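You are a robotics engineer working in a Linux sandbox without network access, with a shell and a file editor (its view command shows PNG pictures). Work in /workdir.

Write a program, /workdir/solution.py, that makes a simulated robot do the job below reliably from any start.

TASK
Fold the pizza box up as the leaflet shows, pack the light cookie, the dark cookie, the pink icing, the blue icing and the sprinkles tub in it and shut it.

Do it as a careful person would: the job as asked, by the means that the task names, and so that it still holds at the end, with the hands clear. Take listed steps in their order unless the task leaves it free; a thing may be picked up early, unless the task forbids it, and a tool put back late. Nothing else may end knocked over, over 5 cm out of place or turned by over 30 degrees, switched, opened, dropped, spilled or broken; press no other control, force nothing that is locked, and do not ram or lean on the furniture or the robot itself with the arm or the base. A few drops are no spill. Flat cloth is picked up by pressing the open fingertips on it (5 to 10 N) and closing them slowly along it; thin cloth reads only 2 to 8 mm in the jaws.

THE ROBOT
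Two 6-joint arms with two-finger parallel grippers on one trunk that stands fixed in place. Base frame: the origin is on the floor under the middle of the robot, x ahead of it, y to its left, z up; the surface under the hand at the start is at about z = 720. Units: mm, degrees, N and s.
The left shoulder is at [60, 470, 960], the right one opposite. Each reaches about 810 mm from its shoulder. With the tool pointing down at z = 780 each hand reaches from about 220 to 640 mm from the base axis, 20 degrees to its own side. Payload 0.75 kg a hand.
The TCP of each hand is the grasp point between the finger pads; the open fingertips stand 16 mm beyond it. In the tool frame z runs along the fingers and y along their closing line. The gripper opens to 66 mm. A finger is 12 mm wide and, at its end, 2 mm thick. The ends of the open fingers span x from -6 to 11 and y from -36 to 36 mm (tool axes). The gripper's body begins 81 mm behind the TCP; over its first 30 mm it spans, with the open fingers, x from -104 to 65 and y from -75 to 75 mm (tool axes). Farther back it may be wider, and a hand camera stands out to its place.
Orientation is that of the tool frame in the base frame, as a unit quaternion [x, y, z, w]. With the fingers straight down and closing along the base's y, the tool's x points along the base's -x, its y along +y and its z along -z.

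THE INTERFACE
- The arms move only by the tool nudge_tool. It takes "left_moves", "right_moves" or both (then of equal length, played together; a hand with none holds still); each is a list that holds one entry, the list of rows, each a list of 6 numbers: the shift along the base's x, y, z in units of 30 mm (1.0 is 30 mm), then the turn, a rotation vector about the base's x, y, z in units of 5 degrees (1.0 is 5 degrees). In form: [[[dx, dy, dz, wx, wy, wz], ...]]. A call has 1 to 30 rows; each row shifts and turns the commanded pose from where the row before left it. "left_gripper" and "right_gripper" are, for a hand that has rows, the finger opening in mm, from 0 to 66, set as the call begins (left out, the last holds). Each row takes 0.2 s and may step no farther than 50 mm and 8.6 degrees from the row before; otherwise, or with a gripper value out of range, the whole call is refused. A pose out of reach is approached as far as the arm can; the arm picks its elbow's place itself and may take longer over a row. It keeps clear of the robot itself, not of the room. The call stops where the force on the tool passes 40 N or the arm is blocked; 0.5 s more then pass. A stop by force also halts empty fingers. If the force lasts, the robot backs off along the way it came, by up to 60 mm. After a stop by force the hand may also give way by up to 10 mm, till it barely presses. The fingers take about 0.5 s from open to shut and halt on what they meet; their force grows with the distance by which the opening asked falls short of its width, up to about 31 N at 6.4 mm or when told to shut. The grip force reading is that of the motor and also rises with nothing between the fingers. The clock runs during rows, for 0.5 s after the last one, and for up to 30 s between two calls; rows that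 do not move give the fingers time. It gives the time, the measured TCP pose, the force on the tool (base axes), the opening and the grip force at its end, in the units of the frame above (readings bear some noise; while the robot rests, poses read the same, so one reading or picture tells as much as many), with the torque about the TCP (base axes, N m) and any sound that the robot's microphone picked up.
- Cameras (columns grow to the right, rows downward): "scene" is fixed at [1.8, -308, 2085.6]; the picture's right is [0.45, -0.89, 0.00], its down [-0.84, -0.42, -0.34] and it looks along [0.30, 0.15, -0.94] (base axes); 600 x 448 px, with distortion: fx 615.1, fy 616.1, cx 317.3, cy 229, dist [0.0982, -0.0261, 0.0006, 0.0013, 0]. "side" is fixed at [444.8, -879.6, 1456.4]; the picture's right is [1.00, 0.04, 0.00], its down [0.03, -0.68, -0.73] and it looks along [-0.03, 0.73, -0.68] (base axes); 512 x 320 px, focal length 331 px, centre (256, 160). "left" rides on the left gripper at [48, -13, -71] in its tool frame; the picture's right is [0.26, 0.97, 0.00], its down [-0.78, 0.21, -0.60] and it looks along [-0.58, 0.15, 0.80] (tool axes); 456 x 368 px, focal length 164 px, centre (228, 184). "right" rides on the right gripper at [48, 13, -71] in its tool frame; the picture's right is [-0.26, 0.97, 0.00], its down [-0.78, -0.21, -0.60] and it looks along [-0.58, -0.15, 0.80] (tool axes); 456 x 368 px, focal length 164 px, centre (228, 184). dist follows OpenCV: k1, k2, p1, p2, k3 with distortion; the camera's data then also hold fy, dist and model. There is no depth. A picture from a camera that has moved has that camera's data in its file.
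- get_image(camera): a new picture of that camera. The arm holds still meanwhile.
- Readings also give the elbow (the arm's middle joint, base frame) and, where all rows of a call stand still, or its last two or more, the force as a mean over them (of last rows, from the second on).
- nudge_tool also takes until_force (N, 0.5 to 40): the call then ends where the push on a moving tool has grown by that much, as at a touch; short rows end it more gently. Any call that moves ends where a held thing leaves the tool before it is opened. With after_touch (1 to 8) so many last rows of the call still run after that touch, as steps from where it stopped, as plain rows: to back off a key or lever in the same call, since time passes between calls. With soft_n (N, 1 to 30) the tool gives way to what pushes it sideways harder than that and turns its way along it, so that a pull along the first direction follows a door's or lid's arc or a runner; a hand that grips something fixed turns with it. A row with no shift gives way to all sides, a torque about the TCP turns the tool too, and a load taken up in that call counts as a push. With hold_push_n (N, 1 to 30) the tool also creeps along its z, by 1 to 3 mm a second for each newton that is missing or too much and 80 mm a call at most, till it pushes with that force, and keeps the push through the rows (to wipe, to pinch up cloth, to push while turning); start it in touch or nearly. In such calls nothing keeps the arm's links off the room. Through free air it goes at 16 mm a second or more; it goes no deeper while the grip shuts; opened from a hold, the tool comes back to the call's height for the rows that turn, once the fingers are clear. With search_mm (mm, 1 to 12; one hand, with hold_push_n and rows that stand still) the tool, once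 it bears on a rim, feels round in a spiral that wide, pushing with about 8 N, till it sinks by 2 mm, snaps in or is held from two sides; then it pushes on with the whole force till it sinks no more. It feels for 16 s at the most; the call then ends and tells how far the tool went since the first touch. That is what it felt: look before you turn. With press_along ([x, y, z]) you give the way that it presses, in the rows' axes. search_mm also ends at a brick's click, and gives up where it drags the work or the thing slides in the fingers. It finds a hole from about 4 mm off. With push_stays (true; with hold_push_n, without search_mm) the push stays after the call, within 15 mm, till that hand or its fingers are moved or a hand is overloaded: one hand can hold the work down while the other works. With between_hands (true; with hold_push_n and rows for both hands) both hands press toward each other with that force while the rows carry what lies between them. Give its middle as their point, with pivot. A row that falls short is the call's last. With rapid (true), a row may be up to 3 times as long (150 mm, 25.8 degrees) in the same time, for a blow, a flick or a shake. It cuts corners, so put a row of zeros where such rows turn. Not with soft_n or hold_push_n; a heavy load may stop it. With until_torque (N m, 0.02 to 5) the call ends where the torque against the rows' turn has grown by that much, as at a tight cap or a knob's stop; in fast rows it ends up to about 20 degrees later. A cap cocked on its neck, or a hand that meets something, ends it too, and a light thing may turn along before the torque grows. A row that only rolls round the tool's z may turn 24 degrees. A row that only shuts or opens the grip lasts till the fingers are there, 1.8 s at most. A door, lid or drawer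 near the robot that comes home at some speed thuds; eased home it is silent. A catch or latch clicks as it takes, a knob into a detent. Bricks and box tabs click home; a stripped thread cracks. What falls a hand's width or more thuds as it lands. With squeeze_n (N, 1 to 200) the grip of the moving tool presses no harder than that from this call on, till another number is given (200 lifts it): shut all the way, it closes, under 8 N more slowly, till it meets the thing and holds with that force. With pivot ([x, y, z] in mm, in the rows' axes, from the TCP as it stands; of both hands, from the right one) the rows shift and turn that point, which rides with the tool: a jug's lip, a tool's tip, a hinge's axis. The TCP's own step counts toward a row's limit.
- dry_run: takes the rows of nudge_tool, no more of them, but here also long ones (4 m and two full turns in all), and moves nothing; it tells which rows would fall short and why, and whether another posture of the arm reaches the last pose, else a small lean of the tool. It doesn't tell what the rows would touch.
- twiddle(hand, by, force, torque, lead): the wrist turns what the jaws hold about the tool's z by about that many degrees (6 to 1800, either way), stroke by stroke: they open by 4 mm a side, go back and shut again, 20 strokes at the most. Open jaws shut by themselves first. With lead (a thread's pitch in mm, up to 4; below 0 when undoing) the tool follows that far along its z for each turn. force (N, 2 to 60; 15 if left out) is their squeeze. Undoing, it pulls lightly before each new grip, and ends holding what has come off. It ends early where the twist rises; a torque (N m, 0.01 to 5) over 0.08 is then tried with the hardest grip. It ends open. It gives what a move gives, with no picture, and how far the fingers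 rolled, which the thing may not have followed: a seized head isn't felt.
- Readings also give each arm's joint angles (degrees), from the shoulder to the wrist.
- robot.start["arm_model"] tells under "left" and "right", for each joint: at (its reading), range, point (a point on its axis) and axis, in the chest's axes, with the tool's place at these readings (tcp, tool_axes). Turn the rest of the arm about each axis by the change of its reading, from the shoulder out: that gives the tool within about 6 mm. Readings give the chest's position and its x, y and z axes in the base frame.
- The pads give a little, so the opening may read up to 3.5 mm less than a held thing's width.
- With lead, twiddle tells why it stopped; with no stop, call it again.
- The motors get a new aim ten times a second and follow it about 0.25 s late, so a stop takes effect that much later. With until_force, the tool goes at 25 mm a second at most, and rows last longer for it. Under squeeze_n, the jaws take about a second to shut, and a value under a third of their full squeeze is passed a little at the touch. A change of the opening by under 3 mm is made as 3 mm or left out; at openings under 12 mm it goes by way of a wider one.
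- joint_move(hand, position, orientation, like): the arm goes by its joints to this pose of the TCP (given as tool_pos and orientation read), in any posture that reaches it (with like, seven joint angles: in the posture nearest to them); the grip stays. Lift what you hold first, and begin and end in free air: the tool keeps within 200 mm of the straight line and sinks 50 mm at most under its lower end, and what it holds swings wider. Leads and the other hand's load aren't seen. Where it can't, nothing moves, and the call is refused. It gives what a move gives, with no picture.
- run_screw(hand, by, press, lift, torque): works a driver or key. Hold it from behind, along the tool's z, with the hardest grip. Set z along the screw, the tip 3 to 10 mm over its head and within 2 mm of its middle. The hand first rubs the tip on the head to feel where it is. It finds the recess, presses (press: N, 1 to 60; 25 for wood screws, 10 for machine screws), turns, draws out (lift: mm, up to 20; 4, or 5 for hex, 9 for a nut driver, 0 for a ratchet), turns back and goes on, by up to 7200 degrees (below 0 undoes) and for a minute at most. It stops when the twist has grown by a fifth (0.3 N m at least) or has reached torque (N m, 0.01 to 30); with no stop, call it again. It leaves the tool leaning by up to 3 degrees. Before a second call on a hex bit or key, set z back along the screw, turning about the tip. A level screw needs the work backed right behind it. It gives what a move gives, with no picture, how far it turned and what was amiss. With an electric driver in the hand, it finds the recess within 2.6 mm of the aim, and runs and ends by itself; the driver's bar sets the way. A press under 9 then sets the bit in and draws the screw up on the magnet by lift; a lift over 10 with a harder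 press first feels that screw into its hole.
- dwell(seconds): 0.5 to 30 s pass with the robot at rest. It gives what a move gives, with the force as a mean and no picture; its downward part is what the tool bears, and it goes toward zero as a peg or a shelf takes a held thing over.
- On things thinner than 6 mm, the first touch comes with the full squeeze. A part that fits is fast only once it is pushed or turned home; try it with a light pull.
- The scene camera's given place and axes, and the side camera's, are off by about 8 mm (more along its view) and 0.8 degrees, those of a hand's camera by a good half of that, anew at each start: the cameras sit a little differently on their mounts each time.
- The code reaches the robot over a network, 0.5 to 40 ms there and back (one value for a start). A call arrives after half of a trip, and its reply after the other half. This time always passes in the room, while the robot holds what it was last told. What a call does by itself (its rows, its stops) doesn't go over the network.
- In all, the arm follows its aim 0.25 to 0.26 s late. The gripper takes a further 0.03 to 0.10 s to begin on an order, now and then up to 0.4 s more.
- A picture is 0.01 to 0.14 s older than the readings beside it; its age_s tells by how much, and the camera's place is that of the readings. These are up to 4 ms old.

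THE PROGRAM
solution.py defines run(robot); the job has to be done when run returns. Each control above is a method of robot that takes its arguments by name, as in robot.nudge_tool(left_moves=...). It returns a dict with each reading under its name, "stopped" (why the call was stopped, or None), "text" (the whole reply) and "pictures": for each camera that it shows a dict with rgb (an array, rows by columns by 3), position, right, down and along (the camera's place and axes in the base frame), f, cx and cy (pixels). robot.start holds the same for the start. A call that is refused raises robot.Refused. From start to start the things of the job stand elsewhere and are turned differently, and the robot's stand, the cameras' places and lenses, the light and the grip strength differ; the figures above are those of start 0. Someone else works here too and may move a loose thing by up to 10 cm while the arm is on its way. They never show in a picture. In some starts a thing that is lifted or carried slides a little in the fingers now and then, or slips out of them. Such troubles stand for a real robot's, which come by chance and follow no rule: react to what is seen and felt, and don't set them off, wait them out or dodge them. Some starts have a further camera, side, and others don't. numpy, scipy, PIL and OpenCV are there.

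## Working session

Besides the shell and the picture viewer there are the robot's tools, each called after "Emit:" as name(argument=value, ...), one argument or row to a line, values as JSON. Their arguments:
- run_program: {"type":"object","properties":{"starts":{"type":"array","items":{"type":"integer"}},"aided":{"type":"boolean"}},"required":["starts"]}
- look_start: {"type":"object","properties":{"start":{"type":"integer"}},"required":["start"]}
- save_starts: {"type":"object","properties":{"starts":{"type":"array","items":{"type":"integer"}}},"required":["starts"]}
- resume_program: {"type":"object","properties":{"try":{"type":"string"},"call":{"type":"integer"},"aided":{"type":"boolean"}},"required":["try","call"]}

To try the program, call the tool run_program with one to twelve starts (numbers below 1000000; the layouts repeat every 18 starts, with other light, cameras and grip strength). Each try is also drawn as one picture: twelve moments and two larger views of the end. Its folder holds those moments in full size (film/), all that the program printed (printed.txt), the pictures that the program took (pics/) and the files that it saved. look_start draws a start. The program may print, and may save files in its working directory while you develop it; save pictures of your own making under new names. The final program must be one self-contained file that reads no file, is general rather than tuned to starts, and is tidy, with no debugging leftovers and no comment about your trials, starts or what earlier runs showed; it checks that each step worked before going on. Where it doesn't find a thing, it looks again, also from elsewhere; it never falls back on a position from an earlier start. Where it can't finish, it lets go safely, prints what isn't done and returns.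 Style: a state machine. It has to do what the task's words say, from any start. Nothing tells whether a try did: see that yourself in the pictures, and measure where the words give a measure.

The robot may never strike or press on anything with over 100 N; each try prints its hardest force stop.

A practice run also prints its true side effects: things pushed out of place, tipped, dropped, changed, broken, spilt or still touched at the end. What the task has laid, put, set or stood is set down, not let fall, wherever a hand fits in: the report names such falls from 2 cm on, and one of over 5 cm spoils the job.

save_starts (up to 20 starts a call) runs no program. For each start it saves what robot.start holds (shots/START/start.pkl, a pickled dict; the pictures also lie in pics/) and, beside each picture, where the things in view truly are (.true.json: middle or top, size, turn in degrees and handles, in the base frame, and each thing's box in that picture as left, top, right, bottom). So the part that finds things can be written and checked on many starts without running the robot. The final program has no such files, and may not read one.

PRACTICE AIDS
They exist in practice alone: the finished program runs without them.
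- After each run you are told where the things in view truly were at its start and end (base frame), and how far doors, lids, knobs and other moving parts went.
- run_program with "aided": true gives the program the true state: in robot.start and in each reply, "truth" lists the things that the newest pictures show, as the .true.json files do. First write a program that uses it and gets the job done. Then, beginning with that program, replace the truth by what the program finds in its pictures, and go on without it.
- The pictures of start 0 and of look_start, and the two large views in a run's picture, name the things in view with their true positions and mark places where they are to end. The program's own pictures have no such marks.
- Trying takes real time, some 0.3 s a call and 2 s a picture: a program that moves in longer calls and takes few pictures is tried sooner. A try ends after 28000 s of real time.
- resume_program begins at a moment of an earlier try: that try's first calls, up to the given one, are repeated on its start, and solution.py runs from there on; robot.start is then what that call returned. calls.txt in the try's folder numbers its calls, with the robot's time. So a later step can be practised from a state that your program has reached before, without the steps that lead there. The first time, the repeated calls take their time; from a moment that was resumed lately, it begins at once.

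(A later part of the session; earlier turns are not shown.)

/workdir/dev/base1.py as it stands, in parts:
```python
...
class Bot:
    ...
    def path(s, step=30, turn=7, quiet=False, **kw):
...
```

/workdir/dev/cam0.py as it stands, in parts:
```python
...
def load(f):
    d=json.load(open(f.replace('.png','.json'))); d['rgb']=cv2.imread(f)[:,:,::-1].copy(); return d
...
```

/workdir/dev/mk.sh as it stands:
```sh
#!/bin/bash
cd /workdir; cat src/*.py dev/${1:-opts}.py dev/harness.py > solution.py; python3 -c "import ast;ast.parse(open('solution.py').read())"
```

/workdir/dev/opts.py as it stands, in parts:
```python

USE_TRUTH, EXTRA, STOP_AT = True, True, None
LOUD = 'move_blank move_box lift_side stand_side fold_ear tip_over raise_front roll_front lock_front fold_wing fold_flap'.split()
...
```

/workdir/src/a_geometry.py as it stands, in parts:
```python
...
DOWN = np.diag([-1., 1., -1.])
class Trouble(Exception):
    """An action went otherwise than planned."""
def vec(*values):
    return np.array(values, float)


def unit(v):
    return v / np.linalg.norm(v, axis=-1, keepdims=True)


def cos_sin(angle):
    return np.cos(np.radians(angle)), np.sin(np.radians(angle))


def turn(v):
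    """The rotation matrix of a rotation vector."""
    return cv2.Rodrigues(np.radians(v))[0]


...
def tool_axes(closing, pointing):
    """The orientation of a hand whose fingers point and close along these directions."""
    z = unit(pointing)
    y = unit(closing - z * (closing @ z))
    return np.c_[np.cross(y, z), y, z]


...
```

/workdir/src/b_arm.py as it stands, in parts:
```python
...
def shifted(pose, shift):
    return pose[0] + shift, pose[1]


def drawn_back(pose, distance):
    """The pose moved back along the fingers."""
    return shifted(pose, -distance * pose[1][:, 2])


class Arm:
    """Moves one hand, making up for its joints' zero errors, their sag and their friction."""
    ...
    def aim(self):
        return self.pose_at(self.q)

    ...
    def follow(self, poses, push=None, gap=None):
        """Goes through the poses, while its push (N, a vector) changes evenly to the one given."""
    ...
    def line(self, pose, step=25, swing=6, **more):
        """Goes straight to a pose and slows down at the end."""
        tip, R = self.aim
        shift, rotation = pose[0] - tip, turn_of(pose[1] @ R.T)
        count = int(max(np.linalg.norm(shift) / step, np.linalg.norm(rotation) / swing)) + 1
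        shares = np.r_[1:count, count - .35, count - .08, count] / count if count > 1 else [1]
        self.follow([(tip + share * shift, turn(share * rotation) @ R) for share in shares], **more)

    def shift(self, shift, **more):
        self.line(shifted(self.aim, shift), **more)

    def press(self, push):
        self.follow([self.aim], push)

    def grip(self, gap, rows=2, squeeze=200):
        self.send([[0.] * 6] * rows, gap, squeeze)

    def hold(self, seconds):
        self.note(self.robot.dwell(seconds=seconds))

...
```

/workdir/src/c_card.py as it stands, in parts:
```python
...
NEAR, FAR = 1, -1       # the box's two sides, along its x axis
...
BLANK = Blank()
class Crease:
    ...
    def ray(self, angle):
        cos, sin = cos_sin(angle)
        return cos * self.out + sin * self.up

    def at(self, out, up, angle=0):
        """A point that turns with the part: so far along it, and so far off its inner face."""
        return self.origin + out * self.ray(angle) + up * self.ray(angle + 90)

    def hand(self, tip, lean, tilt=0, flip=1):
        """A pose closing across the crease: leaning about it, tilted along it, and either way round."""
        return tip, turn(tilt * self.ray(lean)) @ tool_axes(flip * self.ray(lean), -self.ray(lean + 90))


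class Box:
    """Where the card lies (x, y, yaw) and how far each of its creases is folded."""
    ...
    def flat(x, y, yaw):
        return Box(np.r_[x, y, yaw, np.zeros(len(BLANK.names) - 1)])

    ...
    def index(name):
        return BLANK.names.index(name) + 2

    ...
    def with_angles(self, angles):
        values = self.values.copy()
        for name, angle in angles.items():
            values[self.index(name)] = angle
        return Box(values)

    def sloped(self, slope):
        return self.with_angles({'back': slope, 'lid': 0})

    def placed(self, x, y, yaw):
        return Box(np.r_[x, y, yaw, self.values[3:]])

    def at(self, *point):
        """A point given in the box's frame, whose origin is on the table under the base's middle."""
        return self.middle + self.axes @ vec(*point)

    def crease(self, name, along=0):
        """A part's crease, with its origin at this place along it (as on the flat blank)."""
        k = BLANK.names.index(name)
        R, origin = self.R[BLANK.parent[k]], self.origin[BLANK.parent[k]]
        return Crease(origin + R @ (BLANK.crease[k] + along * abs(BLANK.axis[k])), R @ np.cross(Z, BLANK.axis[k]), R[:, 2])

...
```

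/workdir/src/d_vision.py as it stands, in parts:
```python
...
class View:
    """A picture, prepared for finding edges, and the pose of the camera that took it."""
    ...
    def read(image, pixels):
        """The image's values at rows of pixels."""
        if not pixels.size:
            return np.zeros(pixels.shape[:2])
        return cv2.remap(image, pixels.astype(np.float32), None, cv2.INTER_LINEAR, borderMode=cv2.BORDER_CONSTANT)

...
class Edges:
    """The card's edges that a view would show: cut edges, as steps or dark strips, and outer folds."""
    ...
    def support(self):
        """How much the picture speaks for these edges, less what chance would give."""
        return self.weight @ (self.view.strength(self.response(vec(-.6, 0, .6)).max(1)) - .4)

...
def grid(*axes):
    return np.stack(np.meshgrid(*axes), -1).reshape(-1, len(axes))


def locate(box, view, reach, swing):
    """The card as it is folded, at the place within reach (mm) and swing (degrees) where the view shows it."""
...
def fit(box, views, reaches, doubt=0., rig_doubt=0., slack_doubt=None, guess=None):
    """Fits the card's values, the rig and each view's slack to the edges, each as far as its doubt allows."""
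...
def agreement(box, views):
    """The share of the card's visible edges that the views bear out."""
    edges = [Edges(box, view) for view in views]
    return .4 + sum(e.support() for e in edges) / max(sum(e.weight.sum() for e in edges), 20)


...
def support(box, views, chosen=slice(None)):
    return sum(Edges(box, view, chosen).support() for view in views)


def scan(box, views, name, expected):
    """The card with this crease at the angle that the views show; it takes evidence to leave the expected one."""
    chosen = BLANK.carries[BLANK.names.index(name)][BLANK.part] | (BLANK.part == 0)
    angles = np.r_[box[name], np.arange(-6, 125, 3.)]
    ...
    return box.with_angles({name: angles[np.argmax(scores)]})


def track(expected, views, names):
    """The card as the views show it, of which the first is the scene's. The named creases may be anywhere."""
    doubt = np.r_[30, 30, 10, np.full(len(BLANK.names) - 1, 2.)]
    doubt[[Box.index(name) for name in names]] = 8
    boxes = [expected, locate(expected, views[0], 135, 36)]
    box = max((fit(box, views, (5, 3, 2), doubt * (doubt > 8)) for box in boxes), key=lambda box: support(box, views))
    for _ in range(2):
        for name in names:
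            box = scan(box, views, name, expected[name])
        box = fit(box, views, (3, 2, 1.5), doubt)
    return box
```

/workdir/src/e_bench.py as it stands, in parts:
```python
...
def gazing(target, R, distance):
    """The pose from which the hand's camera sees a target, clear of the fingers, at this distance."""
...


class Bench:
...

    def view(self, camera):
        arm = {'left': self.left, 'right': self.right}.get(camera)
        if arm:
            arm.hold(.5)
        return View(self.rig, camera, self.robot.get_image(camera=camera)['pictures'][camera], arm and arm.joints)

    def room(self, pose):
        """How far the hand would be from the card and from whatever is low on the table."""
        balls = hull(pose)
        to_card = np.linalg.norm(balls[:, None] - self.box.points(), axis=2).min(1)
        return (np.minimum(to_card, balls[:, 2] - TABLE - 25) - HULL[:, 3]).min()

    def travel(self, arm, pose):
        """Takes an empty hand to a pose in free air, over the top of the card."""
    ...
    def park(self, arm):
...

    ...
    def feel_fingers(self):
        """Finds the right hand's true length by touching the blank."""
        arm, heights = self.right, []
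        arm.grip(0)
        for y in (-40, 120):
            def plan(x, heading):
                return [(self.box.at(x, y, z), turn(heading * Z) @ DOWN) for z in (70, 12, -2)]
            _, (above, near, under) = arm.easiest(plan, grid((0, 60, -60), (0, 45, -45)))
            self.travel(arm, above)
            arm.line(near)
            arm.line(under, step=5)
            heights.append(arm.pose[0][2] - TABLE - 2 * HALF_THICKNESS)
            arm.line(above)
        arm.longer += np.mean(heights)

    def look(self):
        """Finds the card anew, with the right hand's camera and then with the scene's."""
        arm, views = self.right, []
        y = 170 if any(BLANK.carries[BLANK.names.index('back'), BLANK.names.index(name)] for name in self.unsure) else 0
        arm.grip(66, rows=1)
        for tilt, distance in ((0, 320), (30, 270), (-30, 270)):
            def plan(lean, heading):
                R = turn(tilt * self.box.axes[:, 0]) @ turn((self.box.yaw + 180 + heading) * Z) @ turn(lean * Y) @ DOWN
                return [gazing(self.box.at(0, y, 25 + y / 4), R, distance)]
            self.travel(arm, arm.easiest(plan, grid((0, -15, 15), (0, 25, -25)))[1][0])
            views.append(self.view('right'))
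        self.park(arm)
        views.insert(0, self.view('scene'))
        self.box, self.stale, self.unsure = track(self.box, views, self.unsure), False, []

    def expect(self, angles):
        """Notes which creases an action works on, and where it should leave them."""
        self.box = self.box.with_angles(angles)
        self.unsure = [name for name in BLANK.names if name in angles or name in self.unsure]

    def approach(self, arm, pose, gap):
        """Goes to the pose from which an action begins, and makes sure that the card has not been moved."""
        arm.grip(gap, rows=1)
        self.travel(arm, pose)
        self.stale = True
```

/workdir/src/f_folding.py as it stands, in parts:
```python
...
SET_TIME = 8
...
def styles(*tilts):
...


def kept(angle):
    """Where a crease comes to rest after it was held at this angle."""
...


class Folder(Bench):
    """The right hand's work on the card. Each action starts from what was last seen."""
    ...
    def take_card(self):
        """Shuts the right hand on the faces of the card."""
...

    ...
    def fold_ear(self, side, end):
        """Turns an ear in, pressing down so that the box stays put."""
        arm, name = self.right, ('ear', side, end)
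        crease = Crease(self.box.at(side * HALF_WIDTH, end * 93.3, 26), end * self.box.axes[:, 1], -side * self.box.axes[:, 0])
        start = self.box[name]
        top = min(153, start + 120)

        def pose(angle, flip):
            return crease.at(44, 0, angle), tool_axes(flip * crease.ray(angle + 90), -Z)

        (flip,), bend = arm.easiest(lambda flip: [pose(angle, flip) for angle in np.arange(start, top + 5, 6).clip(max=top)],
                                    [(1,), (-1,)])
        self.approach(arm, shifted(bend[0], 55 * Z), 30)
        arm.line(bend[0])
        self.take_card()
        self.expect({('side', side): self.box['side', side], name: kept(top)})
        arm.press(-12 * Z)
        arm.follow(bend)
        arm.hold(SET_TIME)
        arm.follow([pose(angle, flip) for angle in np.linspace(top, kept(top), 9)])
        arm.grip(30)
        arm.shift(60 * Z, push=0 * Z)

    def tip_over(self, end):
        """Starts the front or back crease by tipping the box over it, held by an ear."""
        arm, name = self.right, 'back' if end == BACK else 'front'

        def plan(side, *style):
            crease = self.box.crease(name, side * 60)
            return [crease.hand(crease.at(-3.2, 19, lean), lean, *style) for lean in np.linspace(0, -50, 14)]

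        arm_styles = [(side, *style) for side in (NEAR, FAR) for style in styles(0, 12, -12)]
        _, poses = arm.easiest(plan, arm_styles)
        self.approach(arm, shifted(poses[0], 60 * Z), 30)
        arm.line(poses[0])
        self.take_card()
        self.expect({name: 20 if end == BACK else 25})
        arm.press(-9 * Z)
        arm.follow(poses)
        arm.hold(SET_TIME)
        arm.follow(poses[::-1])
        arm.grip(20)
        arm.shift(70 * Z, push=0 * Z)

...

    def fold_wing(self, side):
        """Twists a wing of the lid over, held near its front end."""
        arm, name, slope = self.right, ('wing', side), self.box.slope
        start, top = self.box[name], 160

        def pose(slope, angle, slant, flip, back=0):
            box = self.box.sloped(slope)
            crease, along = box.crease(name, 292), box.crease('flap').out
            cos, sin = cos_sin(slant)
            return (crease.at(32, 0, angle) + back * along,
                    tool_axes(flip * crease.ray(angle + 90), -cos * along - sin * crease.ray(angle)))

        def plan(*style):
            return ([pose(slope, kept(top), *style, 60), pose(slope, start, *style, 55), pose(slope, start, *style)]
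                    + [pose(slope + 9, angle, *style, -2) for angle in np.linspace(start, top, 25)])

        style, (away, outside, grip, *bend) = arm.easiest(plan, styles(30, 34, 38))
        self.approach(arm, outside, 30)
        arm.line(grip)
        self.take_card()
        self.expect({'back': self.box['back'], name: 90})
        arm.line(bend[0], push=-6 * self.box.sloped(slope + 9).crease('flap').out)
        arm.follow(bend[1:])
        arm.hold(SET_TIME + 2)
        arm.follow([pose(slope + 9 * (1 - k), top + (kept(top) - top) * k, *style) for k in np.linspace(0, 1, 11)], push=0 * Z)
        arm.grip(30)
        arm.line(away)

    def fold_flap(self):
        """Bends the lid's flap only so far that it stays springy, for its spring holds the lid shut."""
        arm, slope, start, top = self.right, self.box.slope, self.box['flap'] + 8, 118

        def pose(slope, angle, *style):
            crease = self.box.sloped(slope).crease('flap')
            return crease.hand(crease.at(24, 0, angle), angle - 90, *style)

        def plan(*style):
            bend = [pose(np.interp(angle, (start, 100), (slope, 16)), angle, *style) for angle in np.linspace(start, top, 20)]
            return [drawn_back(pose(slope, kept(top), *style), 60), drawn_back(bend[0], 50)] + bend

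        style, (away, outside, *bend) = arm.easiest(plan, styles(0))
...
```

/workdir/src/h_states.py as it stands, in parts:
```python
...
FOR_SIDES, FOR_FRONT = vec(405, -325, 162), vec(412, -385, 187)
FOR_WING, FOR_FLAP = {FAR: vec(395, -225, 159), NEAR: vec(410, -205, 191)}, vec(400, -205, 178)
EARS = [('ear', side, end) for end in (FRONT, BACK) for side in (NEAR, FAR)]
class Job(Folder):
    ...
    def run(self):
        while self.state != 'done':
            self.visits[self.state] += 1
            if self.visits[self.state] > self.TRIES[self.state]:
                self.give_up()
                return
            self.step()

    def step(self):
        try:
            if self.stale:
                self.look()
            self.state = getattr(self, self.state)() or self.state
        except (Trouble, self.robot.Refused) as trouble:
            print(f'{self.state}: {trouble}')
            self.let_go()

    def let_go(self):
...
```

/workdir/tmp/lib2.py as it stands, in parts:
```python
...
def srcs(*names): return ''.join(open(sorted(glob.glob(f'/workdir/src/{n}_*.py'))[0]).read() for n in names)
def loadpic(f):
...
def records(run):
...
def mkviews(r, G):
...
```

```bash
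cd /workdir && for r in 044 045 046; do echo $r; sed -n '/^def run/,$p' runs/${r}*/solution.py | cut -c1-250; sed -E 's/ F \[[^]]*\]//; s/  +/ /g' runs/${r}*/printed.txt | cut -c1-200 | grep -E "over|out|option|shut" | head -14; done
```

```text
044
def run(robot):
    s = Job(robot); a, b = s.a, s.b; MUTE[:] = ['front', 'inner', 'side', 'ear', 'top']
    s.look(); a.line(*lidpose(s, 90, 30, 140)); a.show('30')
    a.grip(62); P, g = fork(s, 30, 14, 0, 42); a.line(*P); a.pic('side'); a.show('ridge')
    P, g = fork(s, 33, 14); a.line(*P, grip=g); s.look()
    def W(tl, x): o, L = lidframe(s, 90, tl); return rod(s, o + L @ A(-x, 115, 28))
    b.grip(0, squeeze_n=200); P = W(34, 108); b.jump(P[0] - 60 * P[1][:, 2], P[1]); b.line(*P); b.pic('left', 'side'); b.show('rod')
    P, g = fork(s, 35, 3); a.line(*P, grip=g); b.line(*W(35, 90));  P, g = fork(s, 35, -1); a.line(*P, grip=g); b.pic('left', 'side'); a.show('in'); b.show('in')
    for tl in (40, 45, 50, 56):
        b.line(*W(tl, 90)); a.line(*fork(s, tl, -1)[0]); a.pic('side'); a.show(tl)
    b.pic('left'); b.line(*W(56, 108)); b.shift(-90 * b.aim()[1][:, 2]); b.pic('left', 'side'); b.show('out')
right hand out of reach, approached as far as the arm can: row 1 (row 1: joint 6 at its end (1 is at the shoulder); short by 8.0 mm and 4.0 degree
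817.0 out l [480 122 855] e [-0 0 -1] Fz -9 g 0.0 25.5 | [363, 50, 721] 175 t0 bw=90.7 llw=70.5 l=41.3 lf=84.2 rlw=79.7
045
def run(robot):
    s = Job(robot); a, b = s.a, s.b; MUTE[:] = ['front', 'inner', 'side', 'ear', 'top']
    s.wing(-1); s.move_box((400, -200), 190, 1); s.wing(1); s.move_box((375, -200), 162, 1); s.flap(); s.move_box((367, -90), 180, 1); a.jump(A(420, -500, 1000), DOWN)
 option (30, -1) 19.8
635.2 shut r [ 392 -500 816] e [-1 1 -2] Fz 3 g 1.9 33.2 | [381, -215, 722] 164 t0 bw=21.0 llw=82.0 l=-2.4 lf=-1.4 rlw=82.1
652.8 over r [ 361 -479 825] e [-2 4 -1] Fz 6 g 2.4 33.2 | [361, -201, 743] 170 t9 bw=21.9 llw=148.9 l=4.4 lf=-8.5 rlw=82.1
658.5 out r [ 375 -555 838] e [ 1 -0 -0] Fz -9 g 30.0 0.1 | [447, -219, 721] 151 t0 bw=21.3 llw=89.0 l=-2.8 lf=1.2 rlw=82.0
 option (1,) 19.3
 option (30, 1) 22.0
677.4 shut r [ 356 -482 818] e [ 1 0 -0] Fz -1 g 1.9 32.8 | [400, -202, 722] 190 t0 bw=21.4 llw=88.8 l=-2.6 lf=1.2 rlw=82.3
694.8 over r [ 390 -465 825] e [2 4 0] Fz 4 g 2.4 33.0 | [405, -189, 733] 188 t6 bw=21.1 llw=88.8 l=3.3 lf=-9.5 rlw=152.3
700.2 out r [ 370 -539 837] e [ 0 -1 -1] Fz 2 g 30.0 0.0 | [337, -195, 721] 203 t0 bw=21.2 llw=88.7 l=-2.6 lf=0.6 rlw=91.1
 option (-1,) -5.0
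 return s.follow([(a + (b - a) * t - rv(w * t) @ R0 @ about, rv(w * t) @ R0) for t in ts], **kw)
046
def run(robot):
    s = Job(robot); a, b = s.a, s.b; MUTE[:] = ['front', 'inner', 'side', 'ear', 'top']
    s.move_box((385, -210), 163, -1); s.flap(); s.move_box((375, -90), 180, -1); a.jump(A(420, -500, 1000), DOWN)
 option (1,) 22.0
 option (-22, -1) 17.7
719.7 shut r [ 286 -533 815] e [-0 1 -0] Fz 0 g 1.9 31.4 | [392, -220, 725] 156 t2 bw=21.5 llw=88.7 l=-1.7 lf=7.6 rlw=91.0
736.4 over r [ 314 -495 799] e [-2 -0 1] Fz -3 g 7.2 32.5 | [362, -201, 786] 163 t29 bw=21.1 llw=81.6 l=13.4 lf=128.5 rlw=91.0
742.6 out r [ 326 -492 890] e [ 3 -0 8] Fz -9 g 36.0 0.1 | [372, -205, 721] 158 t0 bw=21.4 llw=71.9 lf=77.5 rlw=90.8
 option (1,) 11.6
```

```bash
cd /workdir && cat > tmp/place2.py <<'E'
from lib2 import *
exec(srcs('a','b','c','d','e','f'))
np.set_printoptions(suppress=True,precision=0,linewidth=200)
start=pickle.load(open('shots/13/start.pkl','rb'))
class R0: start=start; Refused=KeyError
J=Folder(R0); a,b=J.right,J.left
def best(arm,plan,st): return max(min(map(arm.margin,plan(*s))) for s in st)
def wing(box,side,s0,s1):
    def pose(slope,angle,slant,flip,back=0):
        bx=box.sloped(slope); crease,along=bx.crease(('wing',side),292),bx.crease('flap').out; c,s=cos_sin(slant)
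        return crease.at(32,0,angle)+back*along,tool_axes(flip*crease.ray(angle+90),-c*along-s*crease.ray(angle))
    return best(a,lambda *st:[pose(s0,0,*st,55),pose(s0,0,*st),pose((s0+s1)/2,0,*st),pose(s0,90,*st,55)]+[pose(s1,w,*st) for w in np.linspace(0,160,9)],styles(30,38))
def flap(box,s0,s1):
    def pose(slope,angle,*st):
        c=box.sloped(slope).crease('flap'); return c.hand(c.at(24,0,angle),angle-90,*st)
    return best(a,lambda *st:[drawn_back(pose(s0,5,*st),50),drawn_back(pose(s0,65,*st),50)]+[pose(np.interp(w,(0,100),(s0,s1)),w,*st) for w in np.linspace(0,118,7)],styles(0))
def pin(box):
    def plan(x,h,p):
        z=box.axes@turn(h*Z)@vec(0,*cos_sin(-p)); R=tool_axes(np.cross(z,Z),z); R=R if R[2,0]>0 else R@turn(180*Z)
        return [(box.at(x,-92,k),R) for k in (50,95)]
    return best(b,plan,grid((0,30,60),(-30,-10,10,30,50),(45,40)))
for s0,s1 in ((26,28),(26,45),(26,60),(40,45),(40,70)):
    out=[]
    for pl in grid((350,375,400,425),(-205,),np.arange(150,200,7)):
        B=Box.flat(*pl); m=[wing(B,FAR,s0,s1),wing(B,NEAR,s0,s1),flap(B,s0,s0-10),pin(B)]; out.append((min(m),pl,np.array(m)))
    out.sort(key=lambda o:-o[0]); print(s0,s1,*[f'{p}{m}' for _,p,m in out[:4]])
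E
python3 tmp/place2.py
```

```text
26 28 [ 400 -205  178][ -6. -18.  30.  12.] [ 350 -205  185][ -7. -23.  27.  16.] [ 425 -205  171][  3. -24.  34.  13.] [ 375 -205  178][  0. -30.  31.  14.]
26 45 [ 400 -205  178][ -6. -18.  30.  12.] [ 350 -205  185][ -7. -23.  27.  16.] [ 425 -205  171][  3. -24.  34.  13.] [ 375 -205  178][  0. -30.  31.  14.]
26 60 [ 400 -205  178][ -6. -21.  30.  12.] [ 425 -205  171][  1. -25.  34.  13.] [ 350 -205  185][ -7. -26.  27.  16.] [ 375 -205  178][  0. -33.  31.  14.]
40 45 [ 425 -205  178][-5.  0. 36. 12.] [ 375 -205  185][-5. -6. 33. 16.] [ 400 -205  178][  2. -12.  37.  12.] [ 350 -205  185][  1. -18.  33.  16.]
40 70 [ 425 -205  178][-5. -6. 36. 12.] [ 400 -205  178][  1. -18.  37.  12.] [ 375 -205  185][ -6. -18.  33.  16.] [ 425 -205  171][  8. -27.  38.  13.]
```

```bash
cd /workdir && cat > tmp/t11.py <<'E'
from lib2 import *
exec(srcs('a','b','c','d'))
np.set_printoptions(suppress=True,precision=1,linewidth=200)
rng=np.random.default_rng(0)
RS=[r for r in records('054') if r['kind']=='approach' and r['calls']<905]
for r in RS[::2]:
    V=mkviews(r,globals()); b=Box(r['expected']); out=[]
    for W in ([V[1]],[V[0]]):
        d=np.r_[30,30,10,np.zeros(14)]; f=fit(b,W,(4,2),d)
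        wrong=[]
        for k in range(6):
            a=rng.uniform(0,360); s=(8,15,25,40,60,90)[k]; b2=b.placed(*(b.values[:3]+np.r_[s*vec(*cos_sin(a)),0])); wrong.append(agreement(b2,W))
        out.append(f'n={sum(Edges(b,w).weight.sum() for w in W):.0f} agr={agreement(b,W):.2f}/{agreement(f,W):.2f} d={f.values[:3]-b.values[:3]} wrong={max(wrong):.2f}')
    print(r['calls'],r['state'][:5],' | '.join(out))
E
python3 tmp/t11.py; sed -i 's/^for s0,s1 in.*/if __name__=="x":/' tmp/place2.py; cat > tmp/place3.py <<'E'
exec(open('/workdir/tmp/place2.py').read().split('if __name__')[0])
for side,s0,s1 in ((FAR,27,55),(NEAR,27,55),(NEAR,27,35)):
    out=[]
    for pl in grid((350,375,400,425),(-205,-225),np.arange(150,205,6)):
        B=Box.flat(*pl); m=[wing(B,side,s0,s1),pin(B)]; out.append((min(m[0],m[1]+6),pl,np.array(m+[flap(B,25,18)])))
    out.sort(key=lambda o:-o[0]); print(side,s1,*[f'{p}{m}' for _,p,m in out[:7]])
E
python3 tmp/place3.py
```

```text
86 sides n=272 agr=0.71/0.93 d=[ 3.7  2.6 -0.2] wrong=0.29 | n=147 agr=0.28/0.96 d=[1.8 5.  0.4] wrong=0.14
157 sides n=158 agr=0.95/0.97 d=[ 0.2 -0.3  0.5] wrong=0.44 | n=132 agr=0.91/0.94 d=[ 1.4 -0.1  0.1] wrong=0.45
207 sides n=208 agr=0.73/0.74 d=[ 0.6 -0.7  0.4] wrong=0.36 | n=64 agr=0.94/0.97 d=[ 0.6 -1.2  0. ] wrong=0.46
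273 ears n=244 agr=0.72/0.72 d=[ 0.7 -0.5  0.4] wrong=0.42 | n=130 agr=0.97/0.97 d=[-0.1  2.2  0.4] wrong=0.54
320 ears n=168 agr=0.74/0.74 d=[0.9 0.3 0.5] wrong=0.39 | n=147 agr=0.68/0.85 d=[-0.8 -0.3  0.5] wrong=0.46
367 ears n=171 agr=0.71/0.73 d=[1.1 0.3 0.5] wrong=0.28 | n=107 agr=0.79/0.90 d=[-1.  -0.6  0.1] wrong=0.25
414 ears n=177 agr=0.71/0.73 d=[1.1 0.5 0.5] wrong=0.40 | n=110 agr=0.83/0.89 d=[-0.8 -0.7  0. ] wrong=0.45
461 ears n=167 agr=0.76/0.78 d=[0.8 0.5 0.5] wrong=0.32 | n=232 agr=0.86/0.95 d=[-1.5 -0.9  0.2] wrong=0.39
511 ears n=183 agr=0.71/0.73 d=[1.2 0.8 0.4] wrong=0.25 | n=142 agr=0.91/0.93 d=[-1.9  1.2  0.4] wrong=0.80
558 ears n=248 agr=0.79/0.80 d=[0.9 0.5 0.4] wrong=0.45 | n=106 agr=0.60/0.80 d=[-2.2  3.3 -0.2] wrong=0.52
605 ears n=258 agr=0.85/0.86 d=[0.6 0.1 0.4] wrong=0.39 | n=101 agr=0.69/0.91 d=[-2.1  0.9 -0. ] wrong=0.25
655 ears n=232 agr=0.83/0.84 d=[ 0.5 -0.1  0.4] wrong=0.54 | n=80 agr=0.92/0.96 d=[-2.6 -0.7  0.7] wrong=0.28
705 front n=237 agr=0.76/0.84 d=[-0.2  2.   0.6] wrong=0.43 | n=172 agr=0.66/0.66 d=[-0.7  0.9 -0.4] wrong=0.59
762 front n=161 agr=0.50/0.51 d=[ 0.4 -0.2  0.4] wrong=0.25 | n=196 agr=0.84/0.86 d=[-1.2  0.3 -0.1] wrong=0.50
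805 back_ n=213 agr=0.89/0.90 d=[ 0.1 -0.2  0.4] wrong=0.55 | n=184 agr=0.52/0.73 d=[ 1.9 -0.3 -1. ] wrong=0.30
852 wings n=276 agr=0.88/0.89 d=[ 0.2 -0.2  0.6] wrong=0.49 | n=155 agr=0.63/0.78 d=[-1.9 -5.9 -0.1] wrong=0.69
899 wings n=295 agr=0.85/0.85 d=[ 0.2 -0.5  0.1] wrong=0.36 | n=159 agr=0.68/0.77 d=[-2.7 -1.2  0.3] wrong=0.63
-1 55 [ 350 -225  168][11. 13.  6.] [ 350 -205  174][10. 15. 25.] [ 400 -205  150][  9.  13. -18.] [ 375 -225  168][ 9. 14. 17.] [ 350 -205  168][ 8. 16.  6.] [ 350 -225  174][ 8. 12. 25.] [ 425 -205  150][ 7.  9. -9.]
1 55 [ 350 -205  204][23. 15.  6.] [ 375 -205  204][24. 14.  1.] [ 400 -205  192][21. 14. 15.] [ 375 -205  198][21. 13. 11.] [ 425 -205  192][26. 13. 11.] [ 350 -225  204][24. 12.  3.] [ 400 -205  204][ 21.  12. -99.]
1 35 [ 400 -205  192][24. 14. 15.] [ 375 -205  198][21. 13. 11.] [ 425 -205  192][20. 13. 11.] [ 350 -205  204][19. 15.  6.] [ 350 -225  204][18. 12.  3.] [ 375 -225  198][20. 12.  8.] [ 350 -205  198][18. 14. 14.]
```

```bash
cd /workdir && python3 - <<'E'
def sub(p,a,b,n=1):
    s=open(p).read(); assert a in s,(p,a); open(p,'w').write(s.replace(a,b) if n==0 else s.replace(a,b,n))
def between(p,a,b,new):
    s=open(p).read(); i=s.index(a); j=s.index(b,i) if b else len(s); open(p,'w').write(s[:i]+new+s[j:])
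sub('src/b_arm.py','''    def grip(self, gap''','''    def bear(self, poses, push):
        """Goes through the poses and keeps up the push by following the work as it yields; gives that shift."""
        way, sunk = unit(push), 0.
        for part in [poses[:1]] + [poses[k:k + 5] for k in range(0, len(poses), 5)]:
            self.follow([shifted(pose, sunk * way) for pose in part], push)
            sunk = np.clip(sunk + (self.pose[0] - self.aim[0]) @ way, 0, 9)
        return sunk * way

    def grip(self, gap''')
between('src/d_vision.py','def track(',None,'''def track(expected, views, names=()):
    """The card as the views show it, of which the first is the scene's. The named creases may be anywhere."""
    doubt = np.r_[30, 30, 10, np.full(len(BLANK.names) - 1, 2. * bool(names))]
    doubt[[Box.index(name) for name in names]] = 8
    for reach, swing in ((126, 36), (216, 90)):
        boxes = [fit(box, views, (5, 3, 2), doubt * (doubt > 8)) for box in (expected, locate(expected, views[0], reach, swing))]
        box = max(boxes, key=lambda box: support(box, views))
        for _ in range(2):
            for name in names:
                box = scan(box, views, name, expected[name])
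            box = fit(box, views, (3, 2, 1.5), doubt)
        if agreement(box, views) > .6:
            break
    return box
''')
between('src/e_bench.py','    def look(self)','    def expect','''    def look(self):
        """Finds the card anew; where creases have been worked on, the right hand's camera looks from two ends."""
        arm, views = self.right, []
        y = 170 if any(BLANK.carries[BLANK.names.index('back'), BLANK.names.index(name)] for name in self.unsure) else 0
        for tilt in (30, -30) if self.unsure else ():
            def plan(lean, heading):
                R = turn(tilt * self.box.axes[:, 0]) @ turn((self.box.yaw + 180 + heading) * Z) @ turn(lean * Y) @ DOWN
                return [gazing(self.box.at(0, y, 25 + y / 4), R, 270)]
            self.travel(arm, arm.easiest(plan, grid((0, -15, 15), (0, 25, -25)))[1][0])
            views.append(self.view('right', gap=66))
        self.park(arm)
        views.insert(0, self.view('scene'))
        self.box = track(self.box, views, self.unsure)
        if agreement(self.box, views) < .45:
            self.unsure = BLANK.names[1:]
            raise Trouble('the card is not to be seen as expected')
        self.stale, self.unsure = False, []

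''')
between('src/e_bench.py','    def view(self','    def room','''    def view(self, camera, gap=66):
        arm = {'left': self.left, 'right': self.right}.get(camera)
        if arm:
            arm.grip(gap, rows=1)
        return View(self.rig, camera, self.robot.get_image(camera=camera)['pictures'][camera], arm and arm.joints)

''')
sub('src/e_bench.py',"self.view('right', gap=66)","self.view('right')")
sub('src/e_bench.py',"def view(self, camera, gap=66)","def view(self, camera)")
sub('src/e_bench.py',"arm.grip(gap, rows=1)\n        return View","arm.grip(66, rows=1)\n        return View")
sub('src/e_bench.py','''        self.stale = True
''','''        self.stale = True
        seen = track(self.box, [self.view('scene')])
        if np.linalg.norm((seen.values - self.box.values)[:3] * (1, 1, 2)) > 5:
            raise Trouble('the card has been moved')

    def pin(self):
        """The left hand holds the box down by the ridge of its front wall."""
        def plan(x, heading):
            pointing = self.box.axes @ turn(heading * Z) @ unit(Y - Z)
            on = self.box.at(x, -92, 50), tool_axes(np.cross(pointing, Z), pointing)
            return [shifted(on, 45 * Z), on]

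        arm = self.left
        _, (above, on) = arm.easiest(plan, grid((0, 30, 60), (10, -10, 30, -30)))
        self.approach(arm, above, 0)
        arm.line(on, step=15)
        arm.press(-10 * Z)

    def unpin(self):
        self.left.shift(45 * Z, push=0 * Z)
        self.park(self.left)
''')
sub('src/e_bench.py','''        arm.longer += np.mean(heights)
''','''        arm.longer += np.mean(heights)
        self.stale = True
''')
between('src/f_folding.py',"        start = self.box[name]\n        top = min(153","    def tip_over",'''        start, top = self.box[name], 153

        def plan(flip, first=start, last=top):
            return [(crease.at(44, 0, angle), tool_axes(flip * crease.ray(angle + 90), -Z))
                    for angle in np.linspace(first, last, int(abs(last - first) / 6) + 2)]

        (flip,), bend = arm.easiest(plan, [(1,), (-1,)])
        self.approach(arm, shifted(bend[0], 55 * Z), 30)
        arm.line(bend[0])
        self.take_card()
        self.expect({('side', side): self.box['side', side], name: kept(top)})
        sunk = arm.bear(bend, -12 * Z)
        arm.hold(SET_TIME)
        arm.follow([shifted(pose, sunk) for pose in plan(flip, top, kept(top))])
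        arm.grip(30)
        arm.shift(60 * Z, push=0 * Z)

''')
between('src/f_folding.py',"    def fold_wing",None,'''    def fold_wing(self, side):
        """Lifts the lid by the front end of a wing and twists that wing over, while the left hand holds the box."""
        arm, name, slope = self.right, ('wing', side), self.box.slope
        start, top, level, steep = self.box[name], 160, max(slope, 27), 55

        def pose(slope, angle, slant, flip, back=0):
            box = self.box.sloped(slope)
            crease, along = box.crease(name, 292), box.crease('flap').out
            cos, sin = cos_sin(slant)
            return (crease.at(32, 0, angle) + back * along,
                    tool_axes(flip * crease.ray(angle + 90), -cos * along - sin * crease.ray(angle)))

        def plan(*style):
            lifted = pose(level, start, *style)
            return ([pose(level, kept(top), *style, 60), (pose(slope, start, *style, 55)[0], lifted[1]),
                     (pose(slope, start, *style)[0], lifted[1]), lifted]
                    + [pose(angle, start, *style) for angle in np.linspace(level, steep, 7)]
                    + [pose(steep, angle, *style) for angle in np.linspace(start, top, 25)])

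        style, (away, outside, around, lifted, *bend) = arm.easiest(plan, styles(30, 34, 38))
        self.pin()
        self.approach(arm, outside, 34)
        arm.line(around)
        arm.line(lifted, gap=8)
        self.take_card()
        self.expect({'back': 25, 'lid': 0, name: 90})
        arm.follow(bend[:7], push=-4 * self.box.sloped(steep).crease('flap').out)
        arm.follow(bend[7:])
        arm.hold(SET_TIME + 2)
        arm.follow([pose(steep + (level - steep) * k, top + (kept(top) - top) * k, *style) for k in np.linspace(0, 1, 12)], push=0 * Z)
        arm.grip(30)
        arm.line(away)
        self.unpin()

    def fold_flap(self):
        """Bends the lid's flap only so far that it stays springy, for its spring holds the lid shut."""
        arm, slope, start, top = self.right, self.box.slope, self.box['flap'] + 4, 118

        def pose(slope, angle, flip):
            crease = self.box.sloped(slope).crease('flap')
            return crease.hand(crease.at(24, 0, angle), angle - 90, 0, flip)

        def plan(flip):
            bend = [pose(slope - 4 * k, start + (top - start) * k, flip) for k in np.linspace(0, 1, 20)]
            return [drawn_back(pose(slope, kept(top), flip), 60), drawn_back(bend[0], 50)] + bend

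        (flip,), (away, outside, *bend) = arm.easiest(plan, [(1,), (-1,)])
        self.pin()
        self.approach(arm, outside, 50)
        arm.line(bend[0])
        self.take_card()
        self.expect({'back': self.box['back'], 'lid': self.box['lid'], 'flap': 65})
        arm.follow(bend[1:])
        arm.hold(SET_TIME + 2)
        arm.follow([pose(slope - 4 + 4 * k, top + (kept(top) - top) * k, flip) for k in np.linspace(0, 1, 12)])
        arm.grip(36)
        arm.line(away)
        self.unpin()
''')
sub('src/h_states.py',"{FAR: vec(395, -225, 159), NEAR: vec(410, -205, 191)}, vec(400, -205, 178)","{FAR: vec(365, -222, 167), NEAR: vec(405, -205, 190)}, vec(402, -205, 187)")
sub('src/h_states.py',"""            self.visits[self.state] += 1
            if self.visits[self.state] > self.TRIES[self.state]:""","""            self.visits[self.state] += 1
            if self.visits[self.state] > self.TRIES[self.state]:""")
sub('src/h_states.py',"""            print(f'{self.state}: {trouble}')
""","""            print(f'{self.state}: {trouble}')
            self.visits[self.state] += 2
""")
sub('dev/opts.py','True, True, None','True, False, None')
E
cat >> dev/opts.py <<'E'
_bear = Arm.bear
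def bear(s, poses, push):
    out = _bear(s, poses, push); print('   sunk', out, s.reading['right_ft_force']); return out
Arm.bear = bear
E
dev/mk.sh; python3 - <<'E'
import sys; sys.path.insert(0,'/workdir/tmp')
from lib2 import *
exec(srcs('a','b','c','d','e','f'))
np.set_printoptions(suppress=True,precision=0,linewidth=200)
start=pickle.load(open('/workdir/shots/13/start.pkl','rb'))
class R0: start=start; Refused=KeyError
class Stop(Exception): pass
M=[]
def easiest(self,plan,styles):
    M.append(max(min(map(self.margin,plan(*s))) for s in styles)); raise Stop
Arm.easiest=easiest
J=Folder(R0); S={('side',1):85,('side',-1):85}
def m(f,ang,pl,*a):
    J.box=Box.flat(*pl).with_angles(ang)
    try: getattr(J,f)(*a)
    except Stop: return M[-1]
out=[]
for pl in grid((390,410,430),(-280,-320,-350,-385,-410),np.arange(165,205,6)):
    v=np.array([m('fold_ear',S,pl,s,e) for s in (1,-1) for e in (1,-1)]); out.append((v.min(),pl,v))
out.sort(key=lambda o:-o[0]); print(*[f'{p}{v}' for _,p,v in out[:8]]); print([m('fold_ear',S,(412,-385,187),s,e) for s in (1,-1) for e in (1,-1)])
E
sed -n 8,14p runs/054_start13/steps.txt; grep -n "back_wall\|wings" runs/054_start13/steps.txt | head -5
```

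```text
[ 430 -320  195][19. 19. 23. 19.] [ 430 -350  195][19. 19. 24. 22.] [ 430 -385  195][19. 18. 24. 25.] [ 430 -385  189][18. 19. 25. 23.] [ 430 -410  189][18. 18. 25. 25.] [ 430 -350  189][17. 21. 25. 20.] [ 430 -320  189][17. 23. 25. 17.] [ 430 -410  195][19. 17. 23. 27.]
[np.float64(15.515271032004335), np.float64(17.29690669527462), np.float64(28.523648456103743), np.float64(25.031522609452452)]
256 392.5 sides
268 403.2 ears
278 417.1 ears
303 454.0 ears
328 489.7 ears
350 513.9 ears
375 550.3 ears
32:800 1104.2 back_wall
33:813 1130.5 back_wall
34:825 1140.2 wings
35:835 1154.1 wings
36:860 1196.4 wings
```

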